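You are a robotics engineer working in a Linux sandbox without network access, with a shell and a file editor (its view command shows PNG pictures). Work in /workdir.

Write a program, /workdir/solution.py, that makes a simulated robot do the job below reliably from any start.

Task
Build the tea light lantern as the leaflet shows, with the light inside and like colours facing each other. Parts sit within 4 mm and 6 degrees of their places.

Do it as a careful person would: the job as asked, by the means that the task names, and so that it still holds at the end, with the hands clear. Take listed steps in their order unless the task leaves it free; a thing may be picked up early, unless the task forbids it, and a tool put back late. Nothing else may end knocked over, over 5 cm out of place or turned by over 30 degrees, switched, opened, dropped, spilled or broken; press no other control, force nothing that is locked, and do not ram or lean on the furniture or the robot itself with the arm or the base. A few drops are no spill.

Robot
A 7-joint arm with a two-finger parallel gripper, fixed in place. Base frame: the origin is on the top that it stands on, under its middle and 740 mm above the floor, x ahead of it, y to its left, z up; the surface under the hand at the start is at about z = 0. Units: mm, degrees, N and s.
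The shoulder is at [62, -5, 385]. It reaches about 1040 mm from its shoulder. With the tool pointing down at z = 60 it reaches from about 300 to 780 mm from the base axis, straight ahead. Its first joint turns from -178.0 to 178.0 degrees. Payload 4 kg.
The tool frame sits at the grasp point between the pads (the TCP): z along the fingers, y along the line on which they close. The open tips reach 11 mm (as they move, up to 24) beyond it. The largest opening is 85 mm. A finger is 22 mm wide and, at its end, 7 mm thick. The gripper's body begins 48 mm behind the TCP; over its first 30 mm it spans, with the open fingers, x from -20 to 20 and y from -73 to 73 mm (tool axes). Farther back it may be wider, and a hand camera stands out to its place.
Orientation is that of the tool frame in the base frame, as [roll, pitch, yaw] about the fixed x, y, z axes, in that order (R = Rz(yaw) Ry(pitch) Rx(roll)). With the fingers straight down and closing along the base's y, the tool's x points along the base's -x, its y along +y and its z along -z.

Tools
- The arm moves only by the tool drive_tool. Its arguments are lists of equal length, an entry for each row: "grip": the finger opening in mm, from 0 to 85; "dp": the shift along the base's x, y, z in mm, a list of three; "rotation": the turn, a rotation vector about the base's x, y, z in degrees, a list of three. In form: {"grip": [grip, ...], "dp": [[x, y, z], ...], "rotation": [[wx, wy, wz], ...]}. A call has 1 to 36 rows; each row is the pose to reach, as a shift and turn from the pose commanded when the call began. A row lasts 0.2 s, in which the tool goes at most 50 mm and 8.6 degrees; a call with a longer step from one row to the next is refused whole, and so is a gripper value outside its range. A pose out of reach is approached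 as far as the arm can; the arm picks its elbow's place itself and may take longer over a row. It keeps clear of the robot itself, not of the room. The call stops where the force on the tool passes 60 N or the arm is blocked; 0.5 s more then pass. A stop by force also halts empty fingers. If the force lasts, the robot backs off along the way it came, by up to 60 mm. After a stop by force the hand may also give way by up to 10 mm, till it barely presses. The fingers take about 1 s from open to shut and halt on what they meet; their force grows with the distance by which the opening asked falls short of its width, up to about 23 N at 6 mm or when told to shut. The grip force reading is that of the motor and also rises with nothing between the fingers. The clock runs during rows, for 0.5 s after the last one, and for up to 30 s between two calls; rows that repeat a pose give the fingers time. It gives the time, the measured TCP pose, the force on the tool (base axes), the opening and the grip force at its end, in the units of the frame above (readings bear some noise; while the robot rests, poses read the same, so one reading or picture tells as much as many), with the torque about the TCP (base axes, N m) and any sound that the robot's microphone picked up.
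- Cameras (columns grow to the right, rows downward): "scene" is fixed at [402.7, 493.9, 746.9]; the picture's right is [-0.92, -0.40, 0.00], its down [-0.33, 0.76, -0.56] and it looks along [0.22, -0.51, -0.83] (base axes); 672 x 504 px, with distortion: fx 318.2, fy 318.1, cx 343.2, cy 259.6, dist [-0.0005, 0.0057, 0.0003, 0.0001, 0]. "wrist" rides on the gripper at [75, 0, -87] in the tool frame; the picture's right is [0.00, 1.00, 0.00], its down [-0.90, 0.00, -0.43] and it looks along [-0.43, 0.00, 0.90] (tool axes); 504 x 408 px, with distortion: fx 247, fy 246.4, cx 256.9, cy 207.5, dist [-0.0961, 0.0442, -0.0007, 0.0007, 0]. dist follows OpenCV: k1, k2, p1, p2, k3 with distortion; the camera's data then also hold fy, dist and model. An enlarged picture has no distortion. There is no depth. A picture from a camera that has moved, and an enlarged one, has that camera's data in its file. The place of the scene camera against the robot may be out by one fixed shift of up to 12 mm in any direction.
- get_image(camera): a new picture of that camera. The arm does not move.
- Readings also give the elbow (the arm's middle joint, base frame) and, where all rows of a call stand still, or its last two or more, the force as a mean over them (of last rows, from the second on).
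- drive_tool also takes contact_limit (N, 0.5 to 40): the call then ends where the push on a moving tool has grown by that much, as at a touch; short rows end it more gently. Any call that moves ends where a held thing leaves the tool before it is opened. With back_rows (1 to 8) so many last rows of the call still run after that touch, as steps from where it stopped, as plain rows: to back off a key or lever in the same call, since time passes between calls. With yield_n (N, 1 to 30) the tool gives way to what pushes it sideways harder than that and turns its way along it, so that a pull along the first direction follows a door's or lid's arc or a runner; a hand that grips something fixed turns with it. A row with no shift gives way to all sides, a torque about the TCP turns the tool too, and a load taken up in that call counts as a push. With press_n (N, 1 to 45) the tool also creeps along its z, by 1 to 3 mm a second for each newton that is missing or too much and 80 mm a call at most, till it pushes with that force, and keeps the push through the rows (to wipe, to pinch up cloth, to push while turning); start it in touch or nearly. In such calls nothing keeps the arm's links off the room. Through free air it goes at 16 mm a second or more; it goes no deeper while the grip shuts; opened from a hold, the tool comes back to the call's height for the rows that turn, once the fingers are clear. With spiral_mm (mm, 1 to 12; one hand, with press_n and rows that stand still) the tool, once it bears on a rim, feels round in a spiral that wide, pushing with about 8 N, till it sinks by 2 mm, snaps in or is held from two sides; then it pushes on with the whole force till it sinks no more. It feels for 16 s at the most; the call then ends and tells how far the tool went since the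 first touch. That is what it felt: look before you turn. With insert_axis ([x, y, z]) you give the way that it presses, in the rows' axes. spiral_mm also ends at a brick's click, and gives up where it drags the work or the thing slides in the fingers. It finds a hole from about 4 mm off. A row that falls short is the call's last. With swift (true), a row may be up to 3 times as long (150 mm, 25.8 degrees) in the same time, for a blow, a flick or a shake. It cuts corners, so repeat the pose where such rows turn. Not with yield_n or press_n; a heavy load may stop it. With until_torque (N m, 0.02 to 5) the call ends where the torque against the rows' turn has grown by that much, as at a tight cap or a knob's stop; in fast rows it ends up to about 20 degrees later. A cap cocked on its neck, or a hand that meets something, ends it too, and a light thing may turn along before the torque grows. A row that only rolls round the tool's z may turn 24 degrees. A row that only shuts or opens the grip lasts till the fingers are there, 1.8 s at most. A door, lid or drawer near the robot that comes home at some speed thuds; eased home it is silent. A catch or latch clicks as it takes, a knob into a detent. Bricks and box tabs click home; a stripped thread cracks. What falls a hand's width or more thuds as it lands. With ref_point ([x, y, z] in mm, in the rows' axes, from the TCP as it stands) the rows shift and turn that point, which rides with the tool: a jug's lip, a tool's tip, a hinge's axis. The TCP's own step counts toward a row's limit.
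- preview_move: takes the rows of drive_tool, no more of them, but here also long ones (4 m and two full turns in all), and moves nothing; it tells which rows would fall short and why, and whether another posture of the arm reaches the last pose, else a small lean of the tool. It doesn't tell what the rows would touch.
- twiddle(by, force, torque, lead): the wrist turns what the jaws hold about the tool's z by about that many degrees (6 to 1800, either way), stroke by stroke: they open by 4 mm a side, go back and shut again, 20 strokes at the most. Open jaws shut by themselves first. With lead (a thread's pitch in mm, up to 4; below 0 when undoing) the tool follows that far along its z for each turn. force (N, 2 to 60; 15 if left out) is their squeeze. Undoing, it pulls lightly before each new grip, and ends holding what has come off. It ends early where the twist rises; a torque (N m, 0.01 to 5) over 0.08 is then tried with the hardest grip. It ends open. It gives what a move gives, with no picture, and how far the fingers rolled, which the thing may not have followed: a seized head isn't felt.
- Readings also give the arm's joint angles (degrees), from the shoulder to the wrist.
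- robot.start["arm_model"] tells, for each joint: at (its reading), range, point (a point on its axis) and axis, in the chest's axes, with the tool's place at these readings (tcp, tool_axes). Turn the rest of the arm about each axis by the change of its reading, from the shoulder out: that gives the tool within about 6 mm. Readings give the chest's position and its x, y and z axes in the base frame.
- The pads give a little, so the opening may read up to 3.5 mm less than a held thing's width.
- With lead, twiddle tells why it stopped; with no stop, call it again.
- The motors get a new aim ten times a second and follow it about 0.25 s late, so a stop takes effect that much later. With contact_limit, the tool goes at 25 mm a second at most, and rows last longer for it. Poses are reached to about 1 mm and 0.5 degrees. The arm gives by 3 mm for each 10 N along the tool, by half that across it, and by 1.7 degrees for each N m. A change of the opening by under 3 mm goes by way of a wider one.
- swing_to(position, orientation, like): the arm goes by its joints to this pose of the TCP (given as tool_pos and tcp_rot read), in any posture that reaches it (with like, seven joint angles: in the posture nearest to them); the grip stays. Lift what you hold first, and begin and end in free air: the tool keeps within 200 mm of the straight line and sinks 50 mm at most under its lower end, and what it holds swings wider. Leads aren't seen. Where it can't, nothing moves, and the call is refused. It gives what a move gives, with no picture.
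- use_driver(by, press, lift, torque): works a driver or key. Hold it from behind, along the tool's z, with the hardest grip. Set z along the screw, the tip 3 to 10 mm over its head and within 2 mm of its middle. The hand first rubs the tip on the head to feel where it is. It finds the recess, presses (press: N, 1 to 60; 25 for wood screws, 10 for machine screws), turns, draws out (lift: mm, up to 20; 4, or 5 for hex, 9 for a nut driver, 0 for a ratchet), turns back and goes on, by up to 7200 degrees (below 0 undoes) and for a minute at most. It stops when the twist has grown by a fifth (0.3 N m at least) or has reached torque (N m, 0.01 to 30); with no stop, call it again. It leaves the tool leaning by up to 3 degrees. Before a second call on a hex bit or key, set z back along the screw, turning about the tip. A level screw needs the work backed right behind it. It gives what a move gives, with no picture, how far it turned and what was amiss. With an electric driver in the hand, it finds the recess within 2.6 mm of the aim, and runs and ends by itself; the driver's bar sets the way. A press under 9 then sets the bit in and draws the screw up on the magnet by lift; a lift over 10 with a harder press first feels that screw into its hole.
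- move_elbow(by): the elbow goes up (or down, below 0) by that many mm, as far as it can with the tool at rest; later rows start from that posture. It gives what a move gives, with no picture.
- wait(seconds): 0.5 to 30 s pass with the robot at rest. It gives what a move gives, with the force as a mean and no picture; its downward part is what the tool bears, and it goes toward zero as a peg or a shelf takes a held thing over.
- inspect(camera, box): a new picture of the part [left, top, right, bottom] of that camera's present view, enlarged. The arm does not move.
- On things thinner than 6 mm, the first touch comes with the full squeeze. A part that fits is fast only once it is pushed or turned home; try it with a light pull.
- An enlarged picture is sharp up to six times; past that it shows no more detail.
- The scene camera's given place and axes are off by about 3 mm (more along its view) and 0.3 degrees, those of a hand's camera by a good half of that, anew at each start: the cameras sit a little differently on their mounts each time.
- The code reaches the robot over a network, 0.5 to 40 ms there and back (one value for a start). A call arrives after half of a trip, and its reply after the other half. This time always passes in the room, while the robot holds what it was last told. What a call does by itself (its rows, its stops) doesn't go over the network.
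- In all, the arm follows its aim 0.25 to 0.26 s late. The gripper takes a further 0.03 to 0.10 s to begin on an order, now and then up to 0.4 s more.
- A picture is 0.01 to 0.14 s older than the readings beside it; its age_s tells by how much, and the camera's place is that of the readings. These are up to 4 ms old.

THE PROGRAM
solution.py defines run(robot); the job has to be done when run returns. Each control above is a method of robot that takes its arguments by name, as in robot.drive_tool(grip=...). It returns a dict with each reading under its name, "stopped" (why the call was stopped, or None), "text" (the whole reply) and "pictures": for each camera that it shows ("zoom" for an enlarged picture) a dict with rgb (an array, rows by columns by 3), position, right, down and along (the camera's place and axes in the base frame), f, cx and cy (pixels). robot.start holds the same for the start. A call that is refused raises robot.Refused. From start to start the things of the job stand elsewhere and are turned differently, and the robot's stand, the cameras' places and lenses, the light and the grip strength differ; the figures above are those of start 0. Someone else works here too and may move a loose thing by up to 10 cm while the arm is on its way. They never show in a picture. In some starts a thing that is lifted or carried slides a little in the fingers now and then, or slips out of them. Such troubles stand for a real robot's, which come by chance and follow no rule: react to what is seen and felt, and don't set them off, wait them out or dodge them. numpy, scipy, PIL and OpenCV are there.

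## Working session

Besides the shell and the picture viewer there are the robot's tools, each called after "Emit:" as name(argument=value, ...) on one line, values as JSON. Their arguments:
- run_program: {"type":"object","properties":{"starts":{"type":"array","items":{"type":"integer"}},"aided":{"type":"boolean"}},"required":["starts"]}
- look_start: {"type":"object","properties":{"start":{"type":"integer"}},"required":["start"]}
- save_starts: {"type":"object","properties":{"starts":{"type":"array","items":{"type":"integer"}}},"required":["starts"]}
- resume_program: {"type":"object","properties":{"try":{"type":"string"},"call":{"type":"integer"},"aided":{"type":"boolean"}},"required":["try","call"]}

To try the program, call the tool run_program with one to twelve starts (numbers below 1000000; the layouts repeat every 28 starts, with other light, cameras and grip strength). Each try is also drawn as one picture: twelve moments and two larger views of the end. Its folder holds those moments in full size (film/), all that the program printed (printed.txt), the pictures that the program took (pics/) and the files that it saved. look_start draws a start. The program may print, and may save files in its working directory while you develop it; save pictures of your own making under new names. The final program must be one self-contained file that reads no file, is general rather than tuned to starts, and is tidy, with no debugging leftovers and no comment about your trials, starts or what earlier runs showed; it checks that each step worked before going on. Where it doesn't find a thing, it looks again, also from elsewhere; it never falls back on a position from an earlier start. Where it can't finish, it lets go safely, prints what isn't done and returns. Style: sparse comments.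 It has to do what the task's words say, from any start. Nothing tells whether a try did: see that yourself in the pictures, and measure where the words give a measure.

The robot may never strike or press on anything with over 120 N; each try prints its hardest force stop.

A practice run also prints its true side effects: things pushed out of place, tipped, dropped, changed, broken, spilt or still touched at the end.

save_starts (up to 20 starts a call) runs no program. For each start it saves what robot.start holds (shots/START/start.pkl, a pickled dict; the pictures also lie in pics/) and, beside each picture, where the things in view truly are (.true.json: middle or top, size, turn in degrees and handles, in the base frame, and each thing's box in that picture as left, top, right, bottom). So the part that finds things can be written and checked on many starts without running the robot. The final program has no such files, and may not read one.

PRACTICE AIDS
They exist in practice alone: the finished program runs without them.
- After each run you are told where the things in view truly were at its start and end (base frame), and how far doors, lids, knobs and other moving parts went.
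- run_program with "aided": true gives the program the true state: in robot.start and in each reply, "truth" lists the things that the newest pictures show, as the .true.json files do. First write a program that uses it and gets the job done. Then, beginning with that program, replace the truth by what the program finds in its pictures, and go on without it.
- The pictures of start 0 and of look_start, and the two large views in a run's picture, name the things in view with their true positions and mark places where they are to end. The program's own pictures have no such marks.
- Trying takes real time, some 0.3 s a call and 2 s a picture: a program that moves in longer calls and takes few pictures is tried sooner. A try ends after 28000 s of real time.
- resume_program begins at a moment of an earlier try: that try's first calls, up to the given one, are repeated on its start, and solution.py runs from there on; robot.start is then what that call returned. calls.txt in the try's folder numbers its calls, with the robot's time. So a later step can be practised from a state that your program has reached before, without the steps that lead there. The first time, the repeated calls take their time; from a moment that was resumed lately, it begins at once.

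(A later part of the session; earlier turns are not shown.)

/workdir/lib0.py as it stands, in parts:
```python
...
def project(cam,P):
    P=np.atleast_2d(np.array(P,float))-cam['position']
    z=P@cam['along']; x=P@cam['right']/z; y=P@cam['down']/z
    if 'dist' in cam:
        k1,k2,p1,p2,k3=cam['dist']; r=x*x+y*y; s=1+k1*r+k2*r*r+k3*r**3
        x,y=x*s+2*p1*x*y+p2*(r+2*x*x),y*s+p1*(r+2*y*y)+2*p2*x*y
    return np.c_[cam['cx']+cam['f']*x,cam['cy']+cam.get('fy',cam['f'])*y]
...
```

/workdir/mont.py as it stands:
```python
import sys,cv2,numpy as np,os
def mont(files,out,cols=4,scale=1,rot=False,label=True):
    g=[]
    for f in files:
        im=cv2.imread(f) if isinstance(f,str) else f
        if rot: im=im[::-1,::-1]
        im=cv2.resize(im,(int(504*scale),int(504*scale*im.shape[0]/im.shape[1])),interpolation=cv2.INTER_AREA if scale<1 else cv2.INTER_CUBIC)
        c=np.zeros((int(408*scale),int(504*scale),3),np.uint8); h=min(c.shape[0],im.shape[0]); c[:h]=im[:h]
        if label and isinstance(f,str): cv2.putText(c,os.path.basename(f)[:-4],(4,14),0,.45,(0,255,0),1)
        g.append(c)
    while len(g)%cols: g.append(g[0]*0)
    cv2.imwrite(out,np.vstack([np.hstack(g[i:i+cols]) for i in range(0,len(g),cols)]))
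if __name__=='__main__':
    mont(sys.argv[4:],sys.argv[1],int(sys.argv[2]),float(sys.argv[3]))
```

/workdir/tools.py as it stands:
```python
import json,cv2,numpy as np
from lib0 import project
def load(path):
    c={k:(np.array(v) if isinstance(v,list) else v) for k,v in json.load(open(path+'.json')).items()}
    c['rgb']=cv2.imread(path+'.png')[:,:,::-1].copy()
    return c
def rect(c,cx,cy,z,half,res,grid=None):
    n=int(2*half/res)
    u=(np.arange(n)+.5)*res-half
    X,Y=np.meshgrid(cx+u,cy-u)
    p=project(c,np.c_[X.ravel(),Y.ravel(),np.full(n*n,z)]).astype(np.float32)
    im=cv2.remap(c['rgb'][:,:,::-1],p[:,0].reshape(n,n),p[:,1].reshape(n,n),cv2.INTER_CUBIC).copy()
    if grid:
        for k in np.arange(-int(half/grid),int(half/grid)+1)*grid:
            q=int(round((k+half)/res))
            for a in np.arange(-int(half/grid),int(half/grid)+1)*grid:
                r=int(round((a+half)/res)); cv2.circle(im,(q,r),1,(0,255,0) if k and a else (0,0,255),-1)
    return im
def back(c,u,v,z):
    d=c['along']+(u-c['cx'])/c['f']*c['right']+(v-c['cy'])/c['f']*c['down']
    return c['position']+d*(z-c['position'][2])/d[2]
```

```bash
cd /workdir; P=runs/006_start1/pics; python3 -c "
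import cv2,numpy as np
cv2.imwrite('v/a.png',np.hstack([cv2.imread('$P/009_zoom.png'),cv2.imread('$P/022_zoom.png')]))"; python3 mont.py v/b.png 4 0.8 $P/0{12,20,30,41,15,25,33,44}_zoom.png
```

```text
(no output)
```

View /workdir/v/a.png

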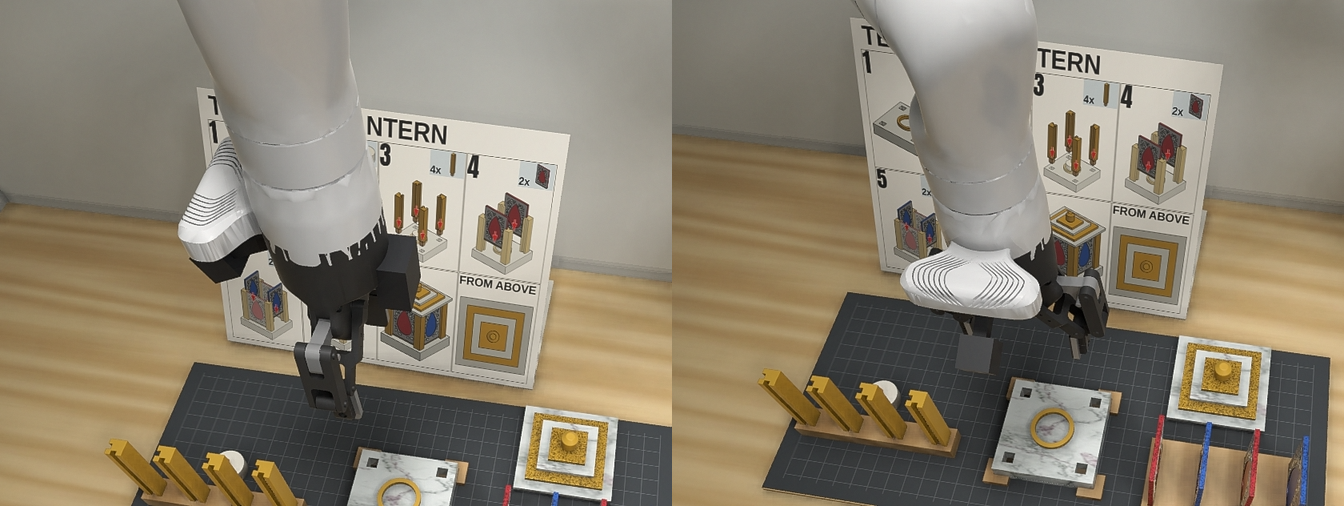

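View /workdir/v/b.png

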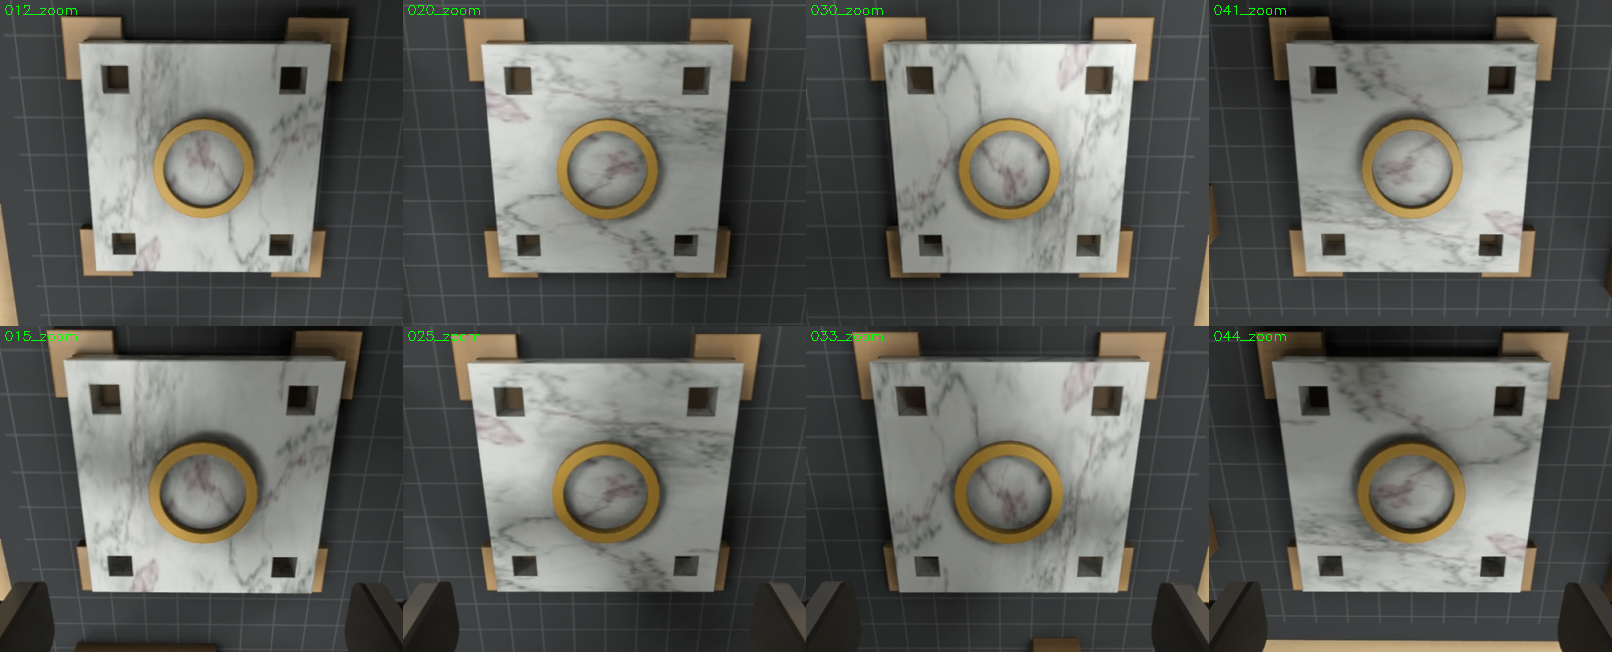

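```bash
cd /workdir; cat > t_ba.py <<'E'
from tools import *
from scipy.optimize import least_squares
from scipy.ndimage import map_coordinates, gaussian_filter
from scipy.spatial.transform import Rotation as Rot
np.set_printoptions(precision=3,suppress=True)
cams=[load('runs/006_start1/pics/%03d_zoom'%n) for n in (12,20,30,41,15,25,33,44)]
def corr(c,e):
    A=np.array([c['right'],c['down'],c['along']]); u,_,vt=np.linalg.svd(A); A=u@vt
    B=Rot.from_rotvec(e[3:6],degrees=True).as_matrix().T@A
    d=dict(c); d['position']=c['position']+e[:3]@A; d['right'],d['down'],d['along']=B
    d['f']=c['f']*(1+e[6])
    return d
def model(q):
    x,y,z,yaw,sp,h=q
    P=[];N=[]
    for sx in (-1,1):
        for sy in (-1,1):
            for n in ((1,0),(0,1),(-1,0),(0,-1)):
                n=np.array(n);t=np.array([-n[1],n[0]])
                for s in np.linspace(-.7,.7,6):
                    P.append(np.r_[np.array([sx,sy])*sp+n*h+t*h*s,0]);N.append(np.r_[t,0])
    R=Rot.from_euler('z',yaw,degrees=True)
    return R.apply(P)+[x,y,z],R.apply(N)
q=np.r_[550,185,34,0,42,6.3,np.zeros(7)]
for it,rng in enumerate((10,5,3,3)):
    obs=[]
    P,T=model(q[:6])
    for c in cams:
        d=corr(c,q[6:]); p=project(d,P); t=project(d,P+T*.1)-p; t/=np.linalg.norm(t,axis=1)[:,None]
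        n=np.c_[t[:,1],-t[:,0]]
        g=gaussian_filter((c['rgb'].astype(float).mean(2)),.7)
        s=np.arange(-rng,rng+.01,.25)
        pr=sum(map_coordinates(g,[p[:,1,None]+n[:,1,None]*s+k*t[:,1,None],p[:,0,None]+n[:,0,None]*s+k*t[:,0,None]],order=3) for k in (-1,0,1))
        gr=-np.gradient(pr,axis=1)
        if gr.mean()<0: gr=-gr
        i=gr.argmax(1).clip(1,len(s)-2); r=np.arange(len(i))
        a,b,cc=gr[r,i-1],gr[r,i],gr[r,i+1]
        o=s[i]+.25*np.clip(.5*(a-cc)/(a-2*b+cc-1e-9),-1,1)
        obs.append((p+n*o[:,None],n))
    def res(q,fix=True):
        P,T=model(q[:6])
        return np.concatenate([((project(corr(c,q[6:]),P)-m)*n).sum(1) for c,(m,n) in zip(cams,obs)]+[q[6:9]/2*1,q[9:12]/.2,[q[12]/.01]])
    r=least_squares(res,q,loss='soft_l1',f_scale=.3,x_scale='jac'); q=r.x
    print(q,np.median(abs(r.fun)))
e=r.fun[:-7].reshape(8,16,6)
print(np.median(e,2).round(2))
J=r.jac; print(np.sqrt(np.diag(np.linalg.inv(J.T@J)))*.3)
E
python3 t_ba.py
```

```text
[550.182 184.917  32.837  -0.258  42.28    6.236   0.679  -1.02   -0.039
  -0.049  -0.305   0.038  -0.005] 0.18738412048488762
[550.182 184.917  32.827  -0.257  42.273   6.235   0.685  -1.007  -0.037
  -0.044  -0.306   0.039  -0.005] 0.1925192194292117
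[550.182 184.917  32.825  -0.257  42.273   6.235   0.685  -1.007  -0.036
  -0.044  -0.306   0.039  -0.005] 0.19218737395175317
[550.182 184.917  32.825  -0.257  42.273   6.235   0.685  -1.007  -0.036
  -0.044  -0.306   0.039  -0.005] 0.1921891872906932
[[ 0.71  0.16 -0.77 -0.24  0.61  0.26 -0.55 -0.14  0.19  0.04 -0.32 -0.17
   0.45  0.32 -0.13 -0.03]
 [ 0.2  -0.24 -0.25 -0.09  0.38 -0.26 -0.24  0.62  0.29 -0.42 -0.26  0.1
   0.33 -0.43 -0.26  0.64]
 [ 0.06 -0.07 -0.16  0.09  0.07  0.19 -0.06  0.15  0.1  -0.22 -0.31  0.36
   0.13  0.12 -0.1   0.1 ]
 [-0.01  0.16  0.03  0.08 -0.04 -0.17  0.13  0.36 -0.07 -0.12 -0.01 -0.21
   0.06  0.02  0.11  0.18]
 [ 0.14 -0.17 -0.36 -0.04 -0.05 -0.09 -0.24  0.1  -0.41 -0.14  0.19 -0.07
  -0.33 -0.1   0.29  0.35]
 [-0.64 -0.01  0.62 -0.28 -0.5  -0.05  0.63  0.03 -0.43 -0.19  0.44 -0.23
  -0.51 -0.16  0.58  0.01]
 [-0.22  0.22  0.12 -0.34 -0.23  0.4   0.2  -0.19 -0.2   0.08  0.06 -0.
  -0.19  0.5   0.16 -0.3 ]
 [-0.14 -0.13  0.09  0.09 -0.22  0.16  0.18 -0.08  0.17  0.2  -0.21  0.02
   0.34  0.39 -0.23 -0.4 ]]
[0.009 0.008 0.679 0.085 0.039 0.008 0.12  0.296 0.591 0.023 0.038 0.077
 0.001]
```

```bash
cd /workdir; cat > lib1.py <<'E'
import numpy as np, cv2, pickle
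from scipy.spatial.transform import Rotation as Rot
np.set_printoptions(precision=2,suppress=True,linewidth=200)
def pose(p=(0,0,0),yaw=0,tilt=(0,0)):
    T=np.eye(4); T[:3,3]=p
    T[:3,:3]=(Rot.from_euler('z',yaw,degrees=True)*Rot.from_rotvec([tilt[0],tilt[1],0],degrees=True)).as_matrix()
    return T
FLIP=np.diag([1.,-1,-1,1])
def split(T):
    R=(T@FLIP)[:3,:3]; x,y,z,w=Rot.from_matrix(R).as_quat()
    yaw=np.degrees(2*np.arctan2(z,w))
    t=(Rot.from_euler('z',-yaw,degrees=True)*Rot.from_matrix(R)).as_rotvec(degrees=True)
    return np.r_[T[:3,3],yaw,t[:2]]
def join(q): return pose(q[:3],q[3],q[4:6])@FLIP
wrap=lambda a:(a+180)%360-180
def az(p): return np.degrees(np.arctan2(p[1],p[0]-60))
def project(cam,P):
    P=np.atleast_2d(np.array(P,float))-cam['position']
    z=P@cam['along']; x=P@cam['right']/z; y=P@cam['down']/z
    if 'dist' in cam:
        k1,k2,p1,p2,k3=cam['dist']; r=x*x+y*y; s=1+k1*r+k2*r*r+k3*r**3
        x,y=x*s+2*p1*x*y+p2*(r+2*x*x),y*s+p1*(r+2*y*y)+2*p2*x*y
    return np.c_[cam['cx']+cam['f']*x,cam['cy']+cam.get('fy',cam['f'])*y]
def zoom(robot,cam,name,P,k):
    u,v=project(cam,P)[0]; h,w=cam['rgb'].shape[:2]
    b=[u-w/k/2,v-h/k/2,u+w/k/2,v+h/k/2]
    b=[max(0,b[0]),max(0,b[1]),min(w,b[2]),min(h,b[3])]
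    return robot.inspect(camera=name,box=[float(x) for x in b])['pictures']['zoom']
class Arm:
    def __init__(s,robot):
        s.r=robot; s.read(robot.start); s.cmd=s.T.copy(); s.g=85.
        q=split(s.T); s.yaw=az(q)+s.o['joint angles'][6]+wrap(q[3]-az(q)-s.o['joint angles'][6])
    def read(s,o):
        s.o=o; s.T=np.eye(4); s.T[:3,3]=o['tool_pos']; s.T[:3,:3]=Rot.from_euler('xyz',o['tcp_rot'],degrees=True).as_matrix()
    def rows(s,Ts,**kw):
        for i in range(0,len(Ts),36):
            c=Ts[i:i+36]
            o=s.r.drive_tool(grip=[float(s.g)]*len(c),dp=[(T[:3,3]-s.cmd[:3,3]).tolist() for T in c],rotation=[Rot.from_matrix(T[:3,:3]@s.cmd[:3,:3].T).as_rotvec(degrees=True).tolist() for T in c],**kw)
            s.read(o); s.cmd=c[-1].copy()
            print('  aim',s.cmd[:3,3],'err',s.T[:3,3]-s.cmd[:3,3],Rot.from_matrix(s.T[:3,:3]@s.cmd[:3,:3].T).as_rotvec(degrees=True),'F',o.get('mean force',o['contact_force']),'g',o['finger_gap'],o['grip_force'],np.round(o['joint angles']),o['stopped'],[l for l in o['text'].split('\n') if l.split(':')[0] not in ('time','tool_pos','tcp_rot','contact_force','mean force','wrist_torque','finger_gap','grip_force','joint angles','elbow','chest position','chest axes',"joints allow a turn about the tool's z of")])
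            if o['stopped']: s.cmd=s.T.copy(); break
        return o
    def go(s,T,g=None,step=40,hold=0,**kw):
        if g is not None: s.g=g
        a=split(s.cmd); a[3]=s.yaw+wrap(a[3]-s.yaw); b=split(T)
        b[3]=a[3]+wrap(b[3]-a[3]) if abs(wrap(b[3]-a[3]))<10 else az(b)+wrap(b[3]-az(b))
        n=max(1,int(np.ceil(max(np.linalg.norm(b[:3]-a[:3])/step,np.linalg.norm(b[3:]-a[3:])/8))))
        s.yaw=b[3]
        return s.rows([join(a+(b-a)*min(1,(i+1)/n)) for i in range(n+hold)],**kw)
    def settle(s,T,tol=.3):
        for i in range(5):
            e=T[:3,3]-s.T[:3,3]
            if np.linalg.norm(e[:2])<tol: break
            c=s.cmd.copy(); c[:3,3]+=e*.8; s.rows([c])
    def up(s,dz,**kw):
        c=s.cmd.copy(); c[2,3]+=dz; return s.go(c,**kw)
    def grip(s,g):
        s.g=g; return s.rows([s.cmd]*3)
def lift(T,z):
    T=T.copy(); T[2,3]=z; return T
E
cat lib1.py > solution.py; cat >> solution.py <<'E'
def run(robot):
    a=Arm(robot)
    tr={t['name']:t for t in robot.start['truth']}
    K=pose([550,185,0],0)
    H=lambda p,yaw,t=0: pose(p,yaw,(0,t))@FLIP
    def pic(P=None,k=2):
        c=robot.get_image(camera='wrist')['pictures']['wrist']
        if P is not None: zoom(robot,c,'wrist',P,k)
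    sc=robot.start['pictures']['scene']
    a.go(lift(a.cmd,380)); a.go(H([550,185,330],-90))
    print('LIGHT')
    G=H([767,83,37.5],0,-10)
    a.go(lift(G,150),g=65); pic([767,83,25],4); a.go(lift(G,70)); a.settle(lift(G,70)); pic([767,83,25],3); a.go(G,contact_limit=5); a.grip(0); pic([767,83,25],2.5)
    a.go(lift(G,170)); pic([767,83,158],2.5)
    D=H([550,185,37.5+26],0,-10)
    a.go(lift(D,170)); a.go(lift(D,75)); a.settle(lift(D,75)); pic([550,185,50],2.5); a.up(-16,step=2,contact_limit=4); a.grip(55); a.up(60); pic([550,185,50],3); a.up(100)
    for i,(turn,s,yaw,t) in enumerate([(180,(1,1),-90,0),(90,(1,-1),0,0),(-90,(-1,1),0,-12),(0,(-1,-1),0,-25)]):
        print('POST',i)
        p=np.array([675+53*i,215,113.])
        G=H(p,yaw,t); a.go(lift(G,200),g=40); a.go(lift(G,170)); pic(p+[0,0,15],4); a.go(lift(G,158)); a.settle(lift(G,158)); a.go(G,contact_limit=5); a.settle(G,.5); a.grip(0); pic(p-[0,0,50],2.5)
        a.up(25,step=5); a.go(lift(G,250))
        q=np.array([550+42*s[0],185+42*s[1],119.]); D=H(q,yaw+turn,t)
        a.go(lift(D,250)); a.go(lift(D,119+17+6)); a.settle(lift(D,142)); pic(q-[0,0,60],2.5)
        if i==0: zoom(robot,sc,'scene',[q[0],q[1],70],6)
        a.up(-26,step=2,contact_limit=6); a.rows([a.cmd]*3); a.up(-4,step=1,contact_limit=15); a.rows([a.cmd]*3); a.grip(35); a.go(lift(D,200)); pic(q,3)
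    a.go(H([550,185,230],-90)); pic([550,185,134],2)
    for i,turn,s in [(0,0,(1,0)),(2,0,(-1,0)),(1,90,(0,1)),(3,90,(0,-1))]:
        print('PANEL',i)
        p=np.array([425-50*i,220,102.])
        G=H(p,-90); a.go(lift(G,200),g=25); a.go(lift(G,170)); pic(p,2.5); a.go(lift(G,140)); a.settle(lift(G,140)); a.go(G,contact_limit=5); a.settle(G,.5); a.grip(0); pic()
        a.up(25,step=5); a.go(lift(G,260))
        q=np.array([550+42*s[0],185+42*s[1],128.]); D=H(q,-90+turn)
        a.go(lift(D,260)); a.go(lift(D,234)); a.settle(lift(D,234)); pic(q+[0,0,10],2)
        a.up(-20,step=2,contact_limit=4); a.up(-90,step=5,contact_limit=8); a.rows([a.cmd]*3); a.grip(20); a.go(lift(D,200)); pic(q,2.5)
    print('ROOF')
    G=H([365,85,67],0); a.go(lift(G,220),g=45); a.go(lift(G,130)); pic([365,85,30],2); a.go(lift(G,95)); a.settle(lift(G,95)); a.go(G,contact_limit=5); a.grip(0); pic()
    a.go(lift(G,250)); a.rows([a.cmd]*3); pic()
    a.go(H([480,250,400],0)); a.go(pose([450,300,500],0,(70,0))@FLIP); zoom(robot,sc,'scene',[450,300,500],3); a.go(H([480,250,400],0))
    D=H([550,185,190],0); a.go(lift(D,250)); a.go(lift(D,200)); a.settle(lift(D,200)); pic(); a.up(-30,step=2,contact_limit=8); a.rows([a.cmd]*3); a.grip(45); a.up(80); pic([550,185,140],2)
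    zoom(robot,sc,'scene',[550,185,90],5)
E
```

```text
(no output)
```

Emit:
run_program(starts=[4], aided=true)

```text
start 4: the program ran to its end; ended at 327 s after 325 calls; force stops 0; side effects: none; picture: runs/007_start4/film.png
truly, at the start (base frame, mm): battery tea light middle [767.0, 83.0, 27.0], turned 171.0 degrees; grooved lantern post middle [675.0, 215.0, 70.0], turned 0.0 degrees; grooved lantern post middle [728.0, 215.0, 70.0], turned 0.0 degrees; grooved lantern post middle [781.0, 215.0, 70.0], turned 0.0 degrees; grooved lantern post middle [834.0, 215.0, 70.0], turned 0.0 degrees; red window panel middle [425.0, 220.0, 58.0], turned -90.0 degrees; blue window panel middle [375.0, 220.0, 58.0], turned -90.0 degrees; red window panel middle [325.0, 220.0, 58.0], turned -90.0 degrees; blue window panel middle [275.0, 220.0, 58.0], turned -90.0 degrees; stepped lantern roof middle [365.0, 85.0, 33.0], turned -180.0 degrees; lantern leaflet middle [535.0, -108.0, 133.0], turned -180.0 degrees; marble lantern plinth middle [550.0, 185.0, 23.0], turned -180.0 degrees; black project board middle [550.0, 160.0, 15.0], turned -180.0 degrees
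truly, at the end (base frame, mm): grooved lantern post middle [593.0, 227.0, 74.0], turned 180.0 degrees; grooved lantern post middle [509.0, 227.0, 74.0], turned -91.0 degrees; grooved lantern post middle [508.0, 143.0, 74.0], turned 0.0 degrees; blue window panel middle [551.0, 227.0, 82.0], turned 0.0 degrees; red window panel middle [508.0, 185.0, 82.0], turned -90.0 degrees; stepped lantern roof middle [551.0, 185.0, 149.0], turned -180.0 degrees; marble lantern plinth middle [551.0, 185.0, 23.0], turned 180.0 degrees; black project board middle [550.0, 160.0, 15.0], turned -180.0 degrees; lantern leaflet middle [535.0, -108.0, 133.0], turned -180.0 degrees
 [-0.   0.1 -0. ] F [0.04, 0.08, 0.12] g 20.0 24.7 [ 18.  44.   4. 132. -29.   6.  14.] None []
  aim [365.  85. 250.] err [-0.1  0.3  0. ] [ 0.1 -0.  -0.1] F [-1.0, -0.5, -0.8] g 20.0 25.4 [ 40.  15.  30. 124. -11.  43.  -3.] None []
  aim [365.  85. 250.] err [ 0.   0.4 -0.3] [ 0.1  0.1 -0. ] F [-0.03, 0.03, -0.18] g 20.0 24.1 [ 40.  15.  30. 124. -11.  43.  -3.] None []
  aim [480. 250. 400.] err [0.  0.9 0.4] [ 0.   0.1 -0.1] F [0.2, 0.0, 0.9] g 20.0 25.4 [ 48.  26.  29.  76. -13.  81. -20.] None []
  aim [450. 300. 500.] err [-0.8 -0.1  0.3] [-0.1 -0.1 -0. ] F [-0.7, -0.1, -0.7] g 20.0 25.2 [ 15.  18.  17. 107. -77.  83.  34.] None []
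  aim [480. 250. 400.] err [ 0.1 -0.6  0.3] [ 0.2 -0.1  0.4] F [-0.2, 1.2, -1.1] g 20.0 25.0 [ 47.  26.  26.  76. -11.  80. -21.] None []
  aim [550. 185. 250.] err [0.7 0.6 0.6] [ 0.3 -0.1  0.3] F [0.3, -0.2, -0.7] g 20.0 24.8 [ 35.  38.  25.  84. -18.  61.  -6.] None []
  aim [550. 185. 200.] err [-0.5 -0.3  0.5] [-0.  -0.   0.3] F [-0.3, 0.5, 0.2] g 20.0 24.5 [ 34.  42.  24.  88. -19.  54.  -5.] None []
  aim [550.4  185.24 199.6 ] err [-0.4   0.46  0.9 ] [-0.  -0.   0.3] F [0.5, 0.9, -0.3] g 20.0 24.4 [ 35.  42.  24.  88. -19.  54.  -5.] None []
  aim [550.4  184.68 199.2 ] err [ 0.4   0.22 -0.1 ] [-0.  -0.   0.3] F [0.4, -0.2, -0.4] g 20.0 24.6 [ 34.  42.  24.  88. -19.  54.  -5.] None []
  aim [549.76 184.76 199.92] err [-0.66 -0.06  0.28] [-0.  -0.   0.3] F [0.5, 0.1, -0.9] g 20.0 24.6 [ 34.  42.  24.  88. -19.  54.  -5.] None []
  aim [550.48 185.   199.76] err [-0.28 -0.2  -0.36] [-0.  -0.   0.3] F [-0.1, 0.0, -0.3] g 20.0 25.0 [ 34.  42.  24.  88. -19.  54.  -5.] None []
  aim [550.48 185.   169.76] err [ 0.92  0.   13.54] [-0.  -0.   0.3] F [-0.7, 0.1, -0.1] g 20.0 24.9 [ 34.  44.  23.  88. -20.  52.  -4.] stopped in row 12: the force on the tool changed by as much as was asked; the commanded pose now lies on the row's line, as far along as the tool got ["stopped in row 12: the force on the tool changed by as much as was asked; the commanded pose now lies on the row's line, as far along as the tool got"]
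  aim [551.4 185.  183.3] err [-0.1  0.   0. ] [0. 0. 0.] F [0.05, 0.11, -0.46] g 20.0 25.4 [ 34.  44.  23.  88. -20.  52.  -4.] None []
  aim [551.4 185.  183.3] err [-0.3  0.2 -0.2] [0. 0. 0.] F [0.16, 0.03, -0.21] g 44.7 0.1 [ 34.  44.  23.  88. -20.  52.  -4.] None []
  aim [551.4 185.  263.3] err [-1.7 -0.7 -0.1] [ 0.  -0.1  0. ] F [0.0, -0.3, -0.5] g 44.7 0.2 [ 35.  37.  24.  84. -16.  62.  -7.] None []
```

View /workdir/runs/007_start4/film.png

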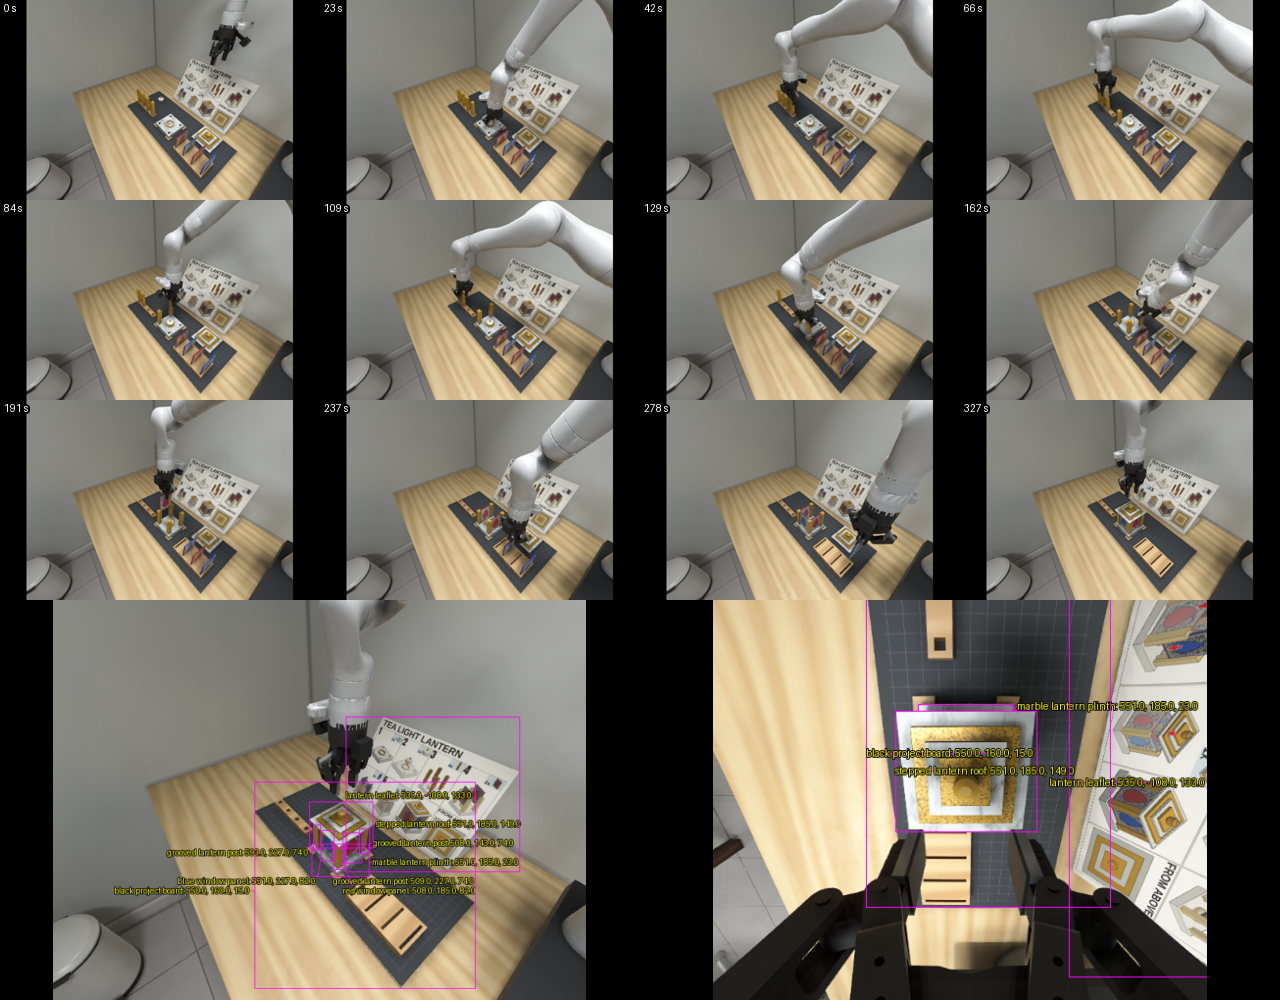

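```bash
cd /workdir; sed -e 's/stopped in row.*/STOP/' -e 's/None \[\]//' runs/007_start4/printed.txt | awk '/LIGHT/,/POST 1/' | cut -c1-170;  sed -e 's/stopped in row.*/STOP/' -e 's/None \[\]//' runs/007_start4/printed.txt | awk '/POST 1/,/ROOF/' | grep -A2 -E 'STOP|POST|PANEL' | cut -c1-150; ls runs/007_start4/pics/*.png | xargs -n1 basename | sed 's/.png//' | tr '\n' ' '
```

```text
LIGHT
  aim [767.  83. 150.] err [ 0.5  0.3 -0.1] [0.1  0.   0.32] F [0.6, 0.1, 0.5] g 65.3 0.0 [ 8. 62.  2. 52. -1. 56. -6.] 
  aim [767.  83.  70.] err [ 0.3 -0.7 -1.1] [ 0.2  -0.1   0.13] F [0.4, -0.2, 0.2] g 65.3 0.0 [ 8. 68.  2. 54. -1. 48. -6.] 
  aim [766.76  83.56  70.88] err [-0.86 -0.76 -0.38] [ 0.2  -0.1   0.13] F [-0.8, 0.8, 0.3] g 65.3 0.1 [ 8. 68.  2. 54. -1. 48. -6.] 
  aim [767.64  83.72  70.48] err [-0.54 -0.62 -0.18] [ 0.2  -0.1   0.13] F [0.0, 0.9, -0.3] g 65.3 0.1 [ 8. 68.  2. 53. -1. 48. -6.] 
  aim [767.   83.   37.5] err [ 0.2  0.4 -0.1] [ 0.2  -0.1   0.13] F [0.8, 0.9, -0.2] g 65.3 0.1 [ 8. 71.  2. 53. -1. 46. -6.] 
  aim [767.   83.   37.5] err [-0.3  0.1 -0.2] [0.2  0.   0.13] F [0.05, -0.03, -0.03] g 37.5 24.9 [ 8. 71.  2. 53. -1. 46. -6.] 
  aim [767.  83. 170.] err [-1.4  0.5  0.4] [0.1  0.   0.12] F [-1.2, -0.3, 0.2] g 37.5 25.0 [ 8. 60.  2. 52. -1. 58. -6.] 
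  aim [550. 185. 170.] err [1.  0.2 0. ] [-0.2  -0.2   0.06] F [0.7, 0.6, -0.7] g 37.5 25.1 [ 27.  39.   6. 100.   1.  32. -23.] 
  aim [550. 185.  75.] err [ 1.  -0.3 -0.2] [-0.1  -0.    0.08] F [-0.6, 0.1, 0.7] g 37.5 25.0 [ 26.  50.   5. 101.   0.  20. -23.] 
  aim [549.2  185.24  75.16] err [ 0.3  -0.04 -0.26] [-0.1  -0.    0.08] F [-0.4, -0.9, 0.1] g 37.5 25.1 [ 26.  50.   5. 101.   0.  20. -23.] 
  aim [549.6  185.08  75.24] err [ 0.    0.02 -0.34] [-0.1  -0.    0.08] F [0.6, 0.6, -0.2] g 37.5 24.9 [ 26.  50.   5. 101.   0.  20. -23.] 
  aim [549.92 185.    75.32] err [-0.32  0.1  -0.42] [-0.1  -0.    0.08] F [-0.6, 0.3, -0.9] g 37.5 25.5 [ 26.  50.   5. 101.   0.  20. -23.] 
  aim [550.24 184.92  75.4 ] err [ 0.26 -0.42  0.8 ] [-0.1  -0.    0.08] F [-1.1, -0.3, 0.1] g 37.5 25.2 [ 26.  50.   5. 101.   0.  20. -23.] 
  aim [549.84 185.32  74.44] err [-0.24 -0.12  0.16] [-0.1  -0.    0.08] F [-0.2, 1.1, -1.1] g 37.5 25.0 [ 26.  50.   5. 101.   0.  20. -23.] 
  aim [549.84 185.32  58.44] err [ 0.06 -0.12  4.16] [-0.1  -0.    0.08] F [0.3, 0.0, 1.0] g 37.5 24.9 [ 26.  52.   5. 101.  -0.  18. -23.] STOP
  aim [549.9 185.2  62.6] err [0. 0. 0.] [0. 0. 0.] F [-0.08, 0.06, 0.21] g 55.2 0.0 [ 26.  52.   5. 101.  -0.  18. -23.] 
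  aim [549.9 185.2 122.6] err [ 0.1 -0.3  0. ] [-0.  0. -0.] F [0.0, -0.4, -0.2] g 55.2 0.1 [ 26.  44.   6. 101.   0.  26. -23.] 
  aim [549.9 185.2 222.6] err [-0.8 -0.4  0.7] [-0.  0. -0.] F [-0.7, 1.0, 0.0] g 55.2 0.0 [ 27.  34.   6.  97.   1.  40. -23.] 
POST 0
  aim [675. 215. 200.] err [-0.5  0.4 -0.7] [-0.1 -0.1 -0.2] F [0.5, 0.5, -0.4] g 40.6 0.0 [ 29.  58.  26.  53. -22.  73. -98.] 
  aim [675. 215. 170.] err [-0.1 -0.6 -0.5] [ 0.  -0.2 -0. ] F [0.4, 0.4, 0.4] g 40.6 0.1 [ 29.  60.  25.  55. -23.  69. -97.] 
  aim [675. 215. 158.] err [-0.3  0.2 -0.2] [ 0.1 -0.2 -0. ] F [1.1, -0.4, 1.2] g 40.6 0.1 [ 29.  61.  25.  55. -23.  68. -97.] 
  aim [675.24 214.84 158.16] err [-0.84 -0.04 -0.66] [ 0.  -0.2 -0. ] F [0.0, 0.4, -0.3] g 40.6 0.0 [ 29.  61.  25.  55. -23.  68. -97.] 
  aim [675.72 215.   158.56] err [-0.42 -0.6  -0.96] [ 0.  -0.2 -0. ] F [-0.1, 0.3, 0.3] g 40.6 0.1 [ 29.  61.  25.  55. -23.  68. -97.] 
  aim [675.48 215.48 158.88] err [-0.38  0.72  0.02] [ 0.  -0.2 -0. ] F [-0.6, 1.3, 0.3] g 40.6 0.1 [ 29.  61.  25.  55. -23.  68. -97.] 
  aim [675.4  214.52 158.16] err [ 0.   -0.12 -0.36] [ 0.1 -0.2 -0. ] F [-0.3, -0.2, 0.4] g 40.6 0.0 [ 29.  61.  25.  55. -23.  68. -97.] 
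  aim [675.08 215.   158.32] err [ 0.32 -0.5  -0.52] [ 0.  -0.2 -0. ] F [0.5, 0.5, -0.1] g 40.6 0.0 [ 29.  61.  25.  55. -23.  68. -97.] 
  aim [675. 215. 113.] err [-0.5 -0.1 -0.1] [ 0.  -0.2 -0. ] F [0.6, -1.0, -0.2] g 40.6 0.0 [ 29.  64.  24.  57. -24.  63. -96.] 
  aim [675.4  215.08 113.08] err [-0.8  -0.18  0.12] [ 0.  -0.2 -0. ] F [0.0, -0.2, -0.1] g 40.6 0.1 [ 29.  64.  24.  57. -24.  63. -96.] 
  aim [675.4  215.08 113.08] err [-0.2  -0.78  0.12] [ 0.  -0.2 -0. ] F [0.0, -0.2, 0.15] g 17.9 24.7 [ 29.  64.  24.  56. -24.  63. -96.] 
  aim [675.4  215.08 138.08] err [-0.2  -0.08  0.92] [ 0.1 -0.3 -0. ] F [0.1, -0.1, -0.7] g 17.9 25.0 [ 29.  62.  24.  56. -24.  66. -97.] 
  aim [675. 215. 250.] err [-0.5  0.2 -0.9] [ 0.  -0.2 -0. ] F [0.0, -0.3, -1.4] g 17.9 24.8 [ 28.  56.  26.  49. -21.  79. -99.] 
  aim [592. 227. 250.] err [ 0.2 -0.1 -0.5] [-0.  -0.1 -0. ] F [0.3, -0.3, -0.6] g 17.9 24.7 [ 16.  45. -14.  70.  11.  66.  60.] 
  aim [592. 227. 142.] err [ 1.  -0.1  0.5] [-0.  -0.1 -0.1] F [0.3, -0.4, -0.5] g 17.9 24.8 [ 16.  53. -13.  76.  13.  53.  58.] 
  aim [591.2  227.08 141.6 ] err [1.5  0.02 0.4 ] [ 0.   0.  -0.2] F [-0.6, 0.5, -1.2] g 17.9 25.1 [ 16.  53. -13.  76.  13.  53.  58.] 
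  aim [590.64 227.   141.6 ] err [ 0.56 -0.3   0.3 ] [ 0.   0.  -0.2] F [-0.8, 0.0, 0.3] g 17.9 24.5 [ 16.  53. -13.  76.  13.  53.  58.] 
  aim [591.28 227.24 141.68] err [0.22 0.46 0.12] [ 0.   0.  -0.2] F [0.0, -0.3, -0.3] g 17.9 24.4 [ 16.  53. -13.  76.  13.  53.  58.] 
  aim [591.68 226.68 141.84] err [ 0.52 -0.08 -0.64] [ 0.   0.  -0.2] F [-0.3, -0.5, -0.5] g 17.9 24.9 [ 16.  53. -13.  76.  13.  53.  58.] 
  aim [591.52 227.   142.48] err [-0.22  0.6  -0.38] [ 0.   0.  -0.2] F [-0.4, -0.2, -0.2] g 17.9 24.5 [ 16.  53. -13.  76.  13.  53.  58.] 
  aim [591.52 227.   116.48] err [0.28 0.3  0.72] [ 0.   0.  -0.2] F [0.0, -0.3, 1.3] g 17.9 25.1 [ 16.  55. -13.  76.  14.  50.  57.] 
  aim [591.52 227.   116.48] err [0.28 0.3  0.72] [ 0.   0.  -0.2] F [-0.36, -0.1, 1.73] g 17.9 25.1 [ 16.  55. -13.  76.  14.  50.  57.] 
  aim [591.52 227.   112.48] err [0.48 0.5  4.72] [ 0.   0.  -0.2] F [-2.3, -0.3, 8.6] g 17.9 25.0 [ 16.  55. -13.  76.  14.  50.  57.] 
  aim [591.52 227.   112.48] err [0.58 0.5  4.72] [ 0.   0.  -0.2] F [-1.54, -0.02, 8.45] g 17.9 25.0 [ 16.  55. -13.  76.  14.  50.  57.] 
  aim [591.52 227.   112.48] err [0.38 0.4  4.72] [ 0.   0.  -0.2] F [-0.15, 0.09, 0.11] g 35.1 0.1 [ 16.  55. -13.  76.  14.  50.  57.] 
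  aim [592. 227. 200.] err [ 0.2 -1.3 -0.4] [ 0.   0.  -0.2] F [1.0, -0.3, -0.6] g 35.1 0.1 [ 16.  48. -14.  73.  12.  60.  58.] 
POST 1
POST 1
  aim [728. 215. 200.] err [ 0.2  0.3 -0.1] [ 0.1  0.2 -0. ] F [0.2, -0.1, -0.2] g 40.2 0.2 [ 19.  68.   6.  28.  -5.  84. -16.] 
  aim [728. 215. 170.] err [-0.8  0.6 -1.9] [ 0.1  0.2 -0.3] F [-1.0, -0.1, -1.2] g 40.2 0.1 [ 19.  69.   5.  32.  -5.  80. -16.] 
--
POST 2
  aim [781. 215. 200.] err [-0.2 -0.1 -0.4] [ 0.2   0.1  -0.16] F [-0.6, 1.3, -0.3] g 40.2 0.0 [ 21.  65.  10.  36.  -6.  68. -16.] 
  aim [781. 215. 170.] err [1.2 1.  2.2] [ 0.29 -0.2  -0.04] F [-0.1, 1.1, 1.6] g 40.6 0.4 [ 21.  67.  10.  38.  -6.  64. -16.] 
--
POST 3
  aim [834. 215. 200.] err [ 1.1  1.2 -1. ] [0.27 0.1  0.03] F [0.5, 0.8, -0.3] g 40.0 0.1 [ 21.  64.   8.  43.   0.  50. -19.] 
  aim [834. 215. 170.] err [1.1 2.1 1.1] [ 0.27 -0.2   0.03] F [-0.6, 0.3, 1.1] g 40.5 0.1 [ 21.  66.   8.  44.   0.  46. -19.] 
--
  aim [508.4  143.16 116.96] err [ 0.3  -0.36  0.34] [0.18 0.1  0.08] F [-0.1, 0.0, -0.4] g 18.0 24.9 [ 36.  42.  17. 126.   6.  -9. -32.] STOP
  aim [508.7 142.8 117.3] err [0. 0. 0.] [0. 0. 0.] F [0.04, -0.22, 0.58] g 18.0 24.3 [ 36.  42.  17. 126.   6.  -9. -32.] 
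  aim [508.7 142.8 113.3] err [0.2 0.1 3.9] [-0.09 -0.   -0.04] F [-2.7, -0.9, 8.1] g 18.0 24.5 [ 36.  42.  17. 126.   6.  -9. -32.] 
--
PANEL 0
  aim [425. 220. 200.] err [0.  1.4 0.4] [-0.4  0.  -0.2] F [-0.5, -0.6, 0.6] g 24.7 0.2 [ 56.  35.  37. 108. -28.  46. -95.] 
  aim [425. 220. 170.] err [-0.3  1.5  0.2] [-0.3  0.2 -0.2] F [0.8, -0.5, -0.5] g 24.7 0.0 [ 54.  38.  34. 109. -30.  42. -93.] 
--
PANEL 2
  aim [325. 220. 200.] err [0.1 0.  0. ] [-0.2  0.  -0.2] F [-0.1, 0.7, 0.2] g 25.0 0.1 [  68.   27.   38.  123.  -27.   38. -102.] 
  aim [325. 220. 170.] err [-0.9  0.1  0.1] [-0.3  0.1 -0.2] F [-0.2, 0.3, 0.1] g 25.0 0.1 [ 65.  31.  34. 125. -31.  33. -98.] 
--
PANEL 1
  aim [375. 220. 200.] err [-0.9 -0.5 -0.6] [-0.1 -0.1 -0.2] F [0.3, -0.1, 0.0] g 24.8 0.1 [ 63.  31.  39. 116. -29.  42. -96.] 
  aim [375. 220. 170.] err [-0.4  0.5 -1. ] [-0.1  0.1 -0.2] F [-0.2, 0.1, 0.5] g 24.8 0.0 [ 60.  35.  36. 118. -33.  38. -93.] 
--
  aim [551.52 226.36 124.4 ] err [-0.82  0.34  1.7 ] [-0.1 -0.1 -0.3] F [0.0, 0.0, 0.5] g 5.1 22.2 [ 34.  50.  16.  86. -16.  46. -12.] STOP
  aim [550.7 226.7 126.1] err [0.  0.1 0. ] [0. 0. 0.] F [0.04, -0.02, 0.18] g 5.1 22.4 [ 34.  50.  16.  86. -16.  46. -12.] 
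  aim [550.7 226.7 126.1] err [0.  0.1 0. ] [0. 0. 0.] F [0.04, 0.06, 0.02] g 19.8 0.1 [ 34.  50.  16.  86. -16.  46. -12.] 
--
PANEL 3
  aim [275. 220. 200.] err [ 0.4 -0.8  0. ] [0.1 0.1 0.2] F [0.4, -0.9, -0.9] g 24.8 0.0 [  79.   24.   45.  130.  -30.   36. -102.] 
  aim [275. 220. 170.] err [ 0.4 -1.   0.1] [-0.   0.   0.3] F [0.7, -0.7, 0.4] g 24.8 0.2 [ 74.  29.  39. 132. -36.  30. -96.] 
000_scene 000_wrist 005_wrist 006_zoom 010_wrist 011_zoom 015_wrist 016_zoom 018_wrist 019_zoom 028_wrist 029_zoom 034_wrist 035_zoom 040_wrist 041_zoom 052_wrist 053_zoom 065_wrist 066_zoom 067_zoom 076_wrist 077_zoom 081_wrist 082_zoom 095_wrist 096_zoom 108_wrist 109_zoom 118_wrist 119_zoom 123_wrist 124_zoom 139_wrist 140_zoom 149_wrist 150_zoom 158_wrist 159_zoom 163_wrist 164_zoom 174_wrist 175_zoom 182_wrist 183_zoom 191_wrist 192_zoom 194_wrist 195_zoom 198_wrist 199_zoom 213_wrist 219_wrist 220_zoom 227_wrist 228_zoom 232_wrist 233_zoom 244_wrist 255_wrist 256_zoom 263_wrist 264_zoom 267_wrist 268_zoom 278_wrist 289_wrist 290_zoom 297_wrist 298_zoom 301_wrist 302_zoom 309_wrist 320_wrist 321_zoom 328_wrist 329_zoom 332_wrist 333_zoom 340_wrist 343_wrist 347_zoom 355_wrist 361_wrist 362_zoom 363_zoom 
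```

```bash
cd /workdir; P=runs/007_start4/pics; python3 mont.py v/a.png 5 0.75 $P/{006,011,016,029,035,041,053,066,077,082,096,109,124,150,164,175,183,192,195,067}_zoom.png;  python3 mont.py v/b.png 4 0.9 $P/{199_zoom,213_wrist,219_wrist,220_zoom,228_zoom,289_wrist,290_zoom,333_zoom,343_wrist,347_zoom,355_wrist,363_zoom}.png
```

```text
(no output)
```

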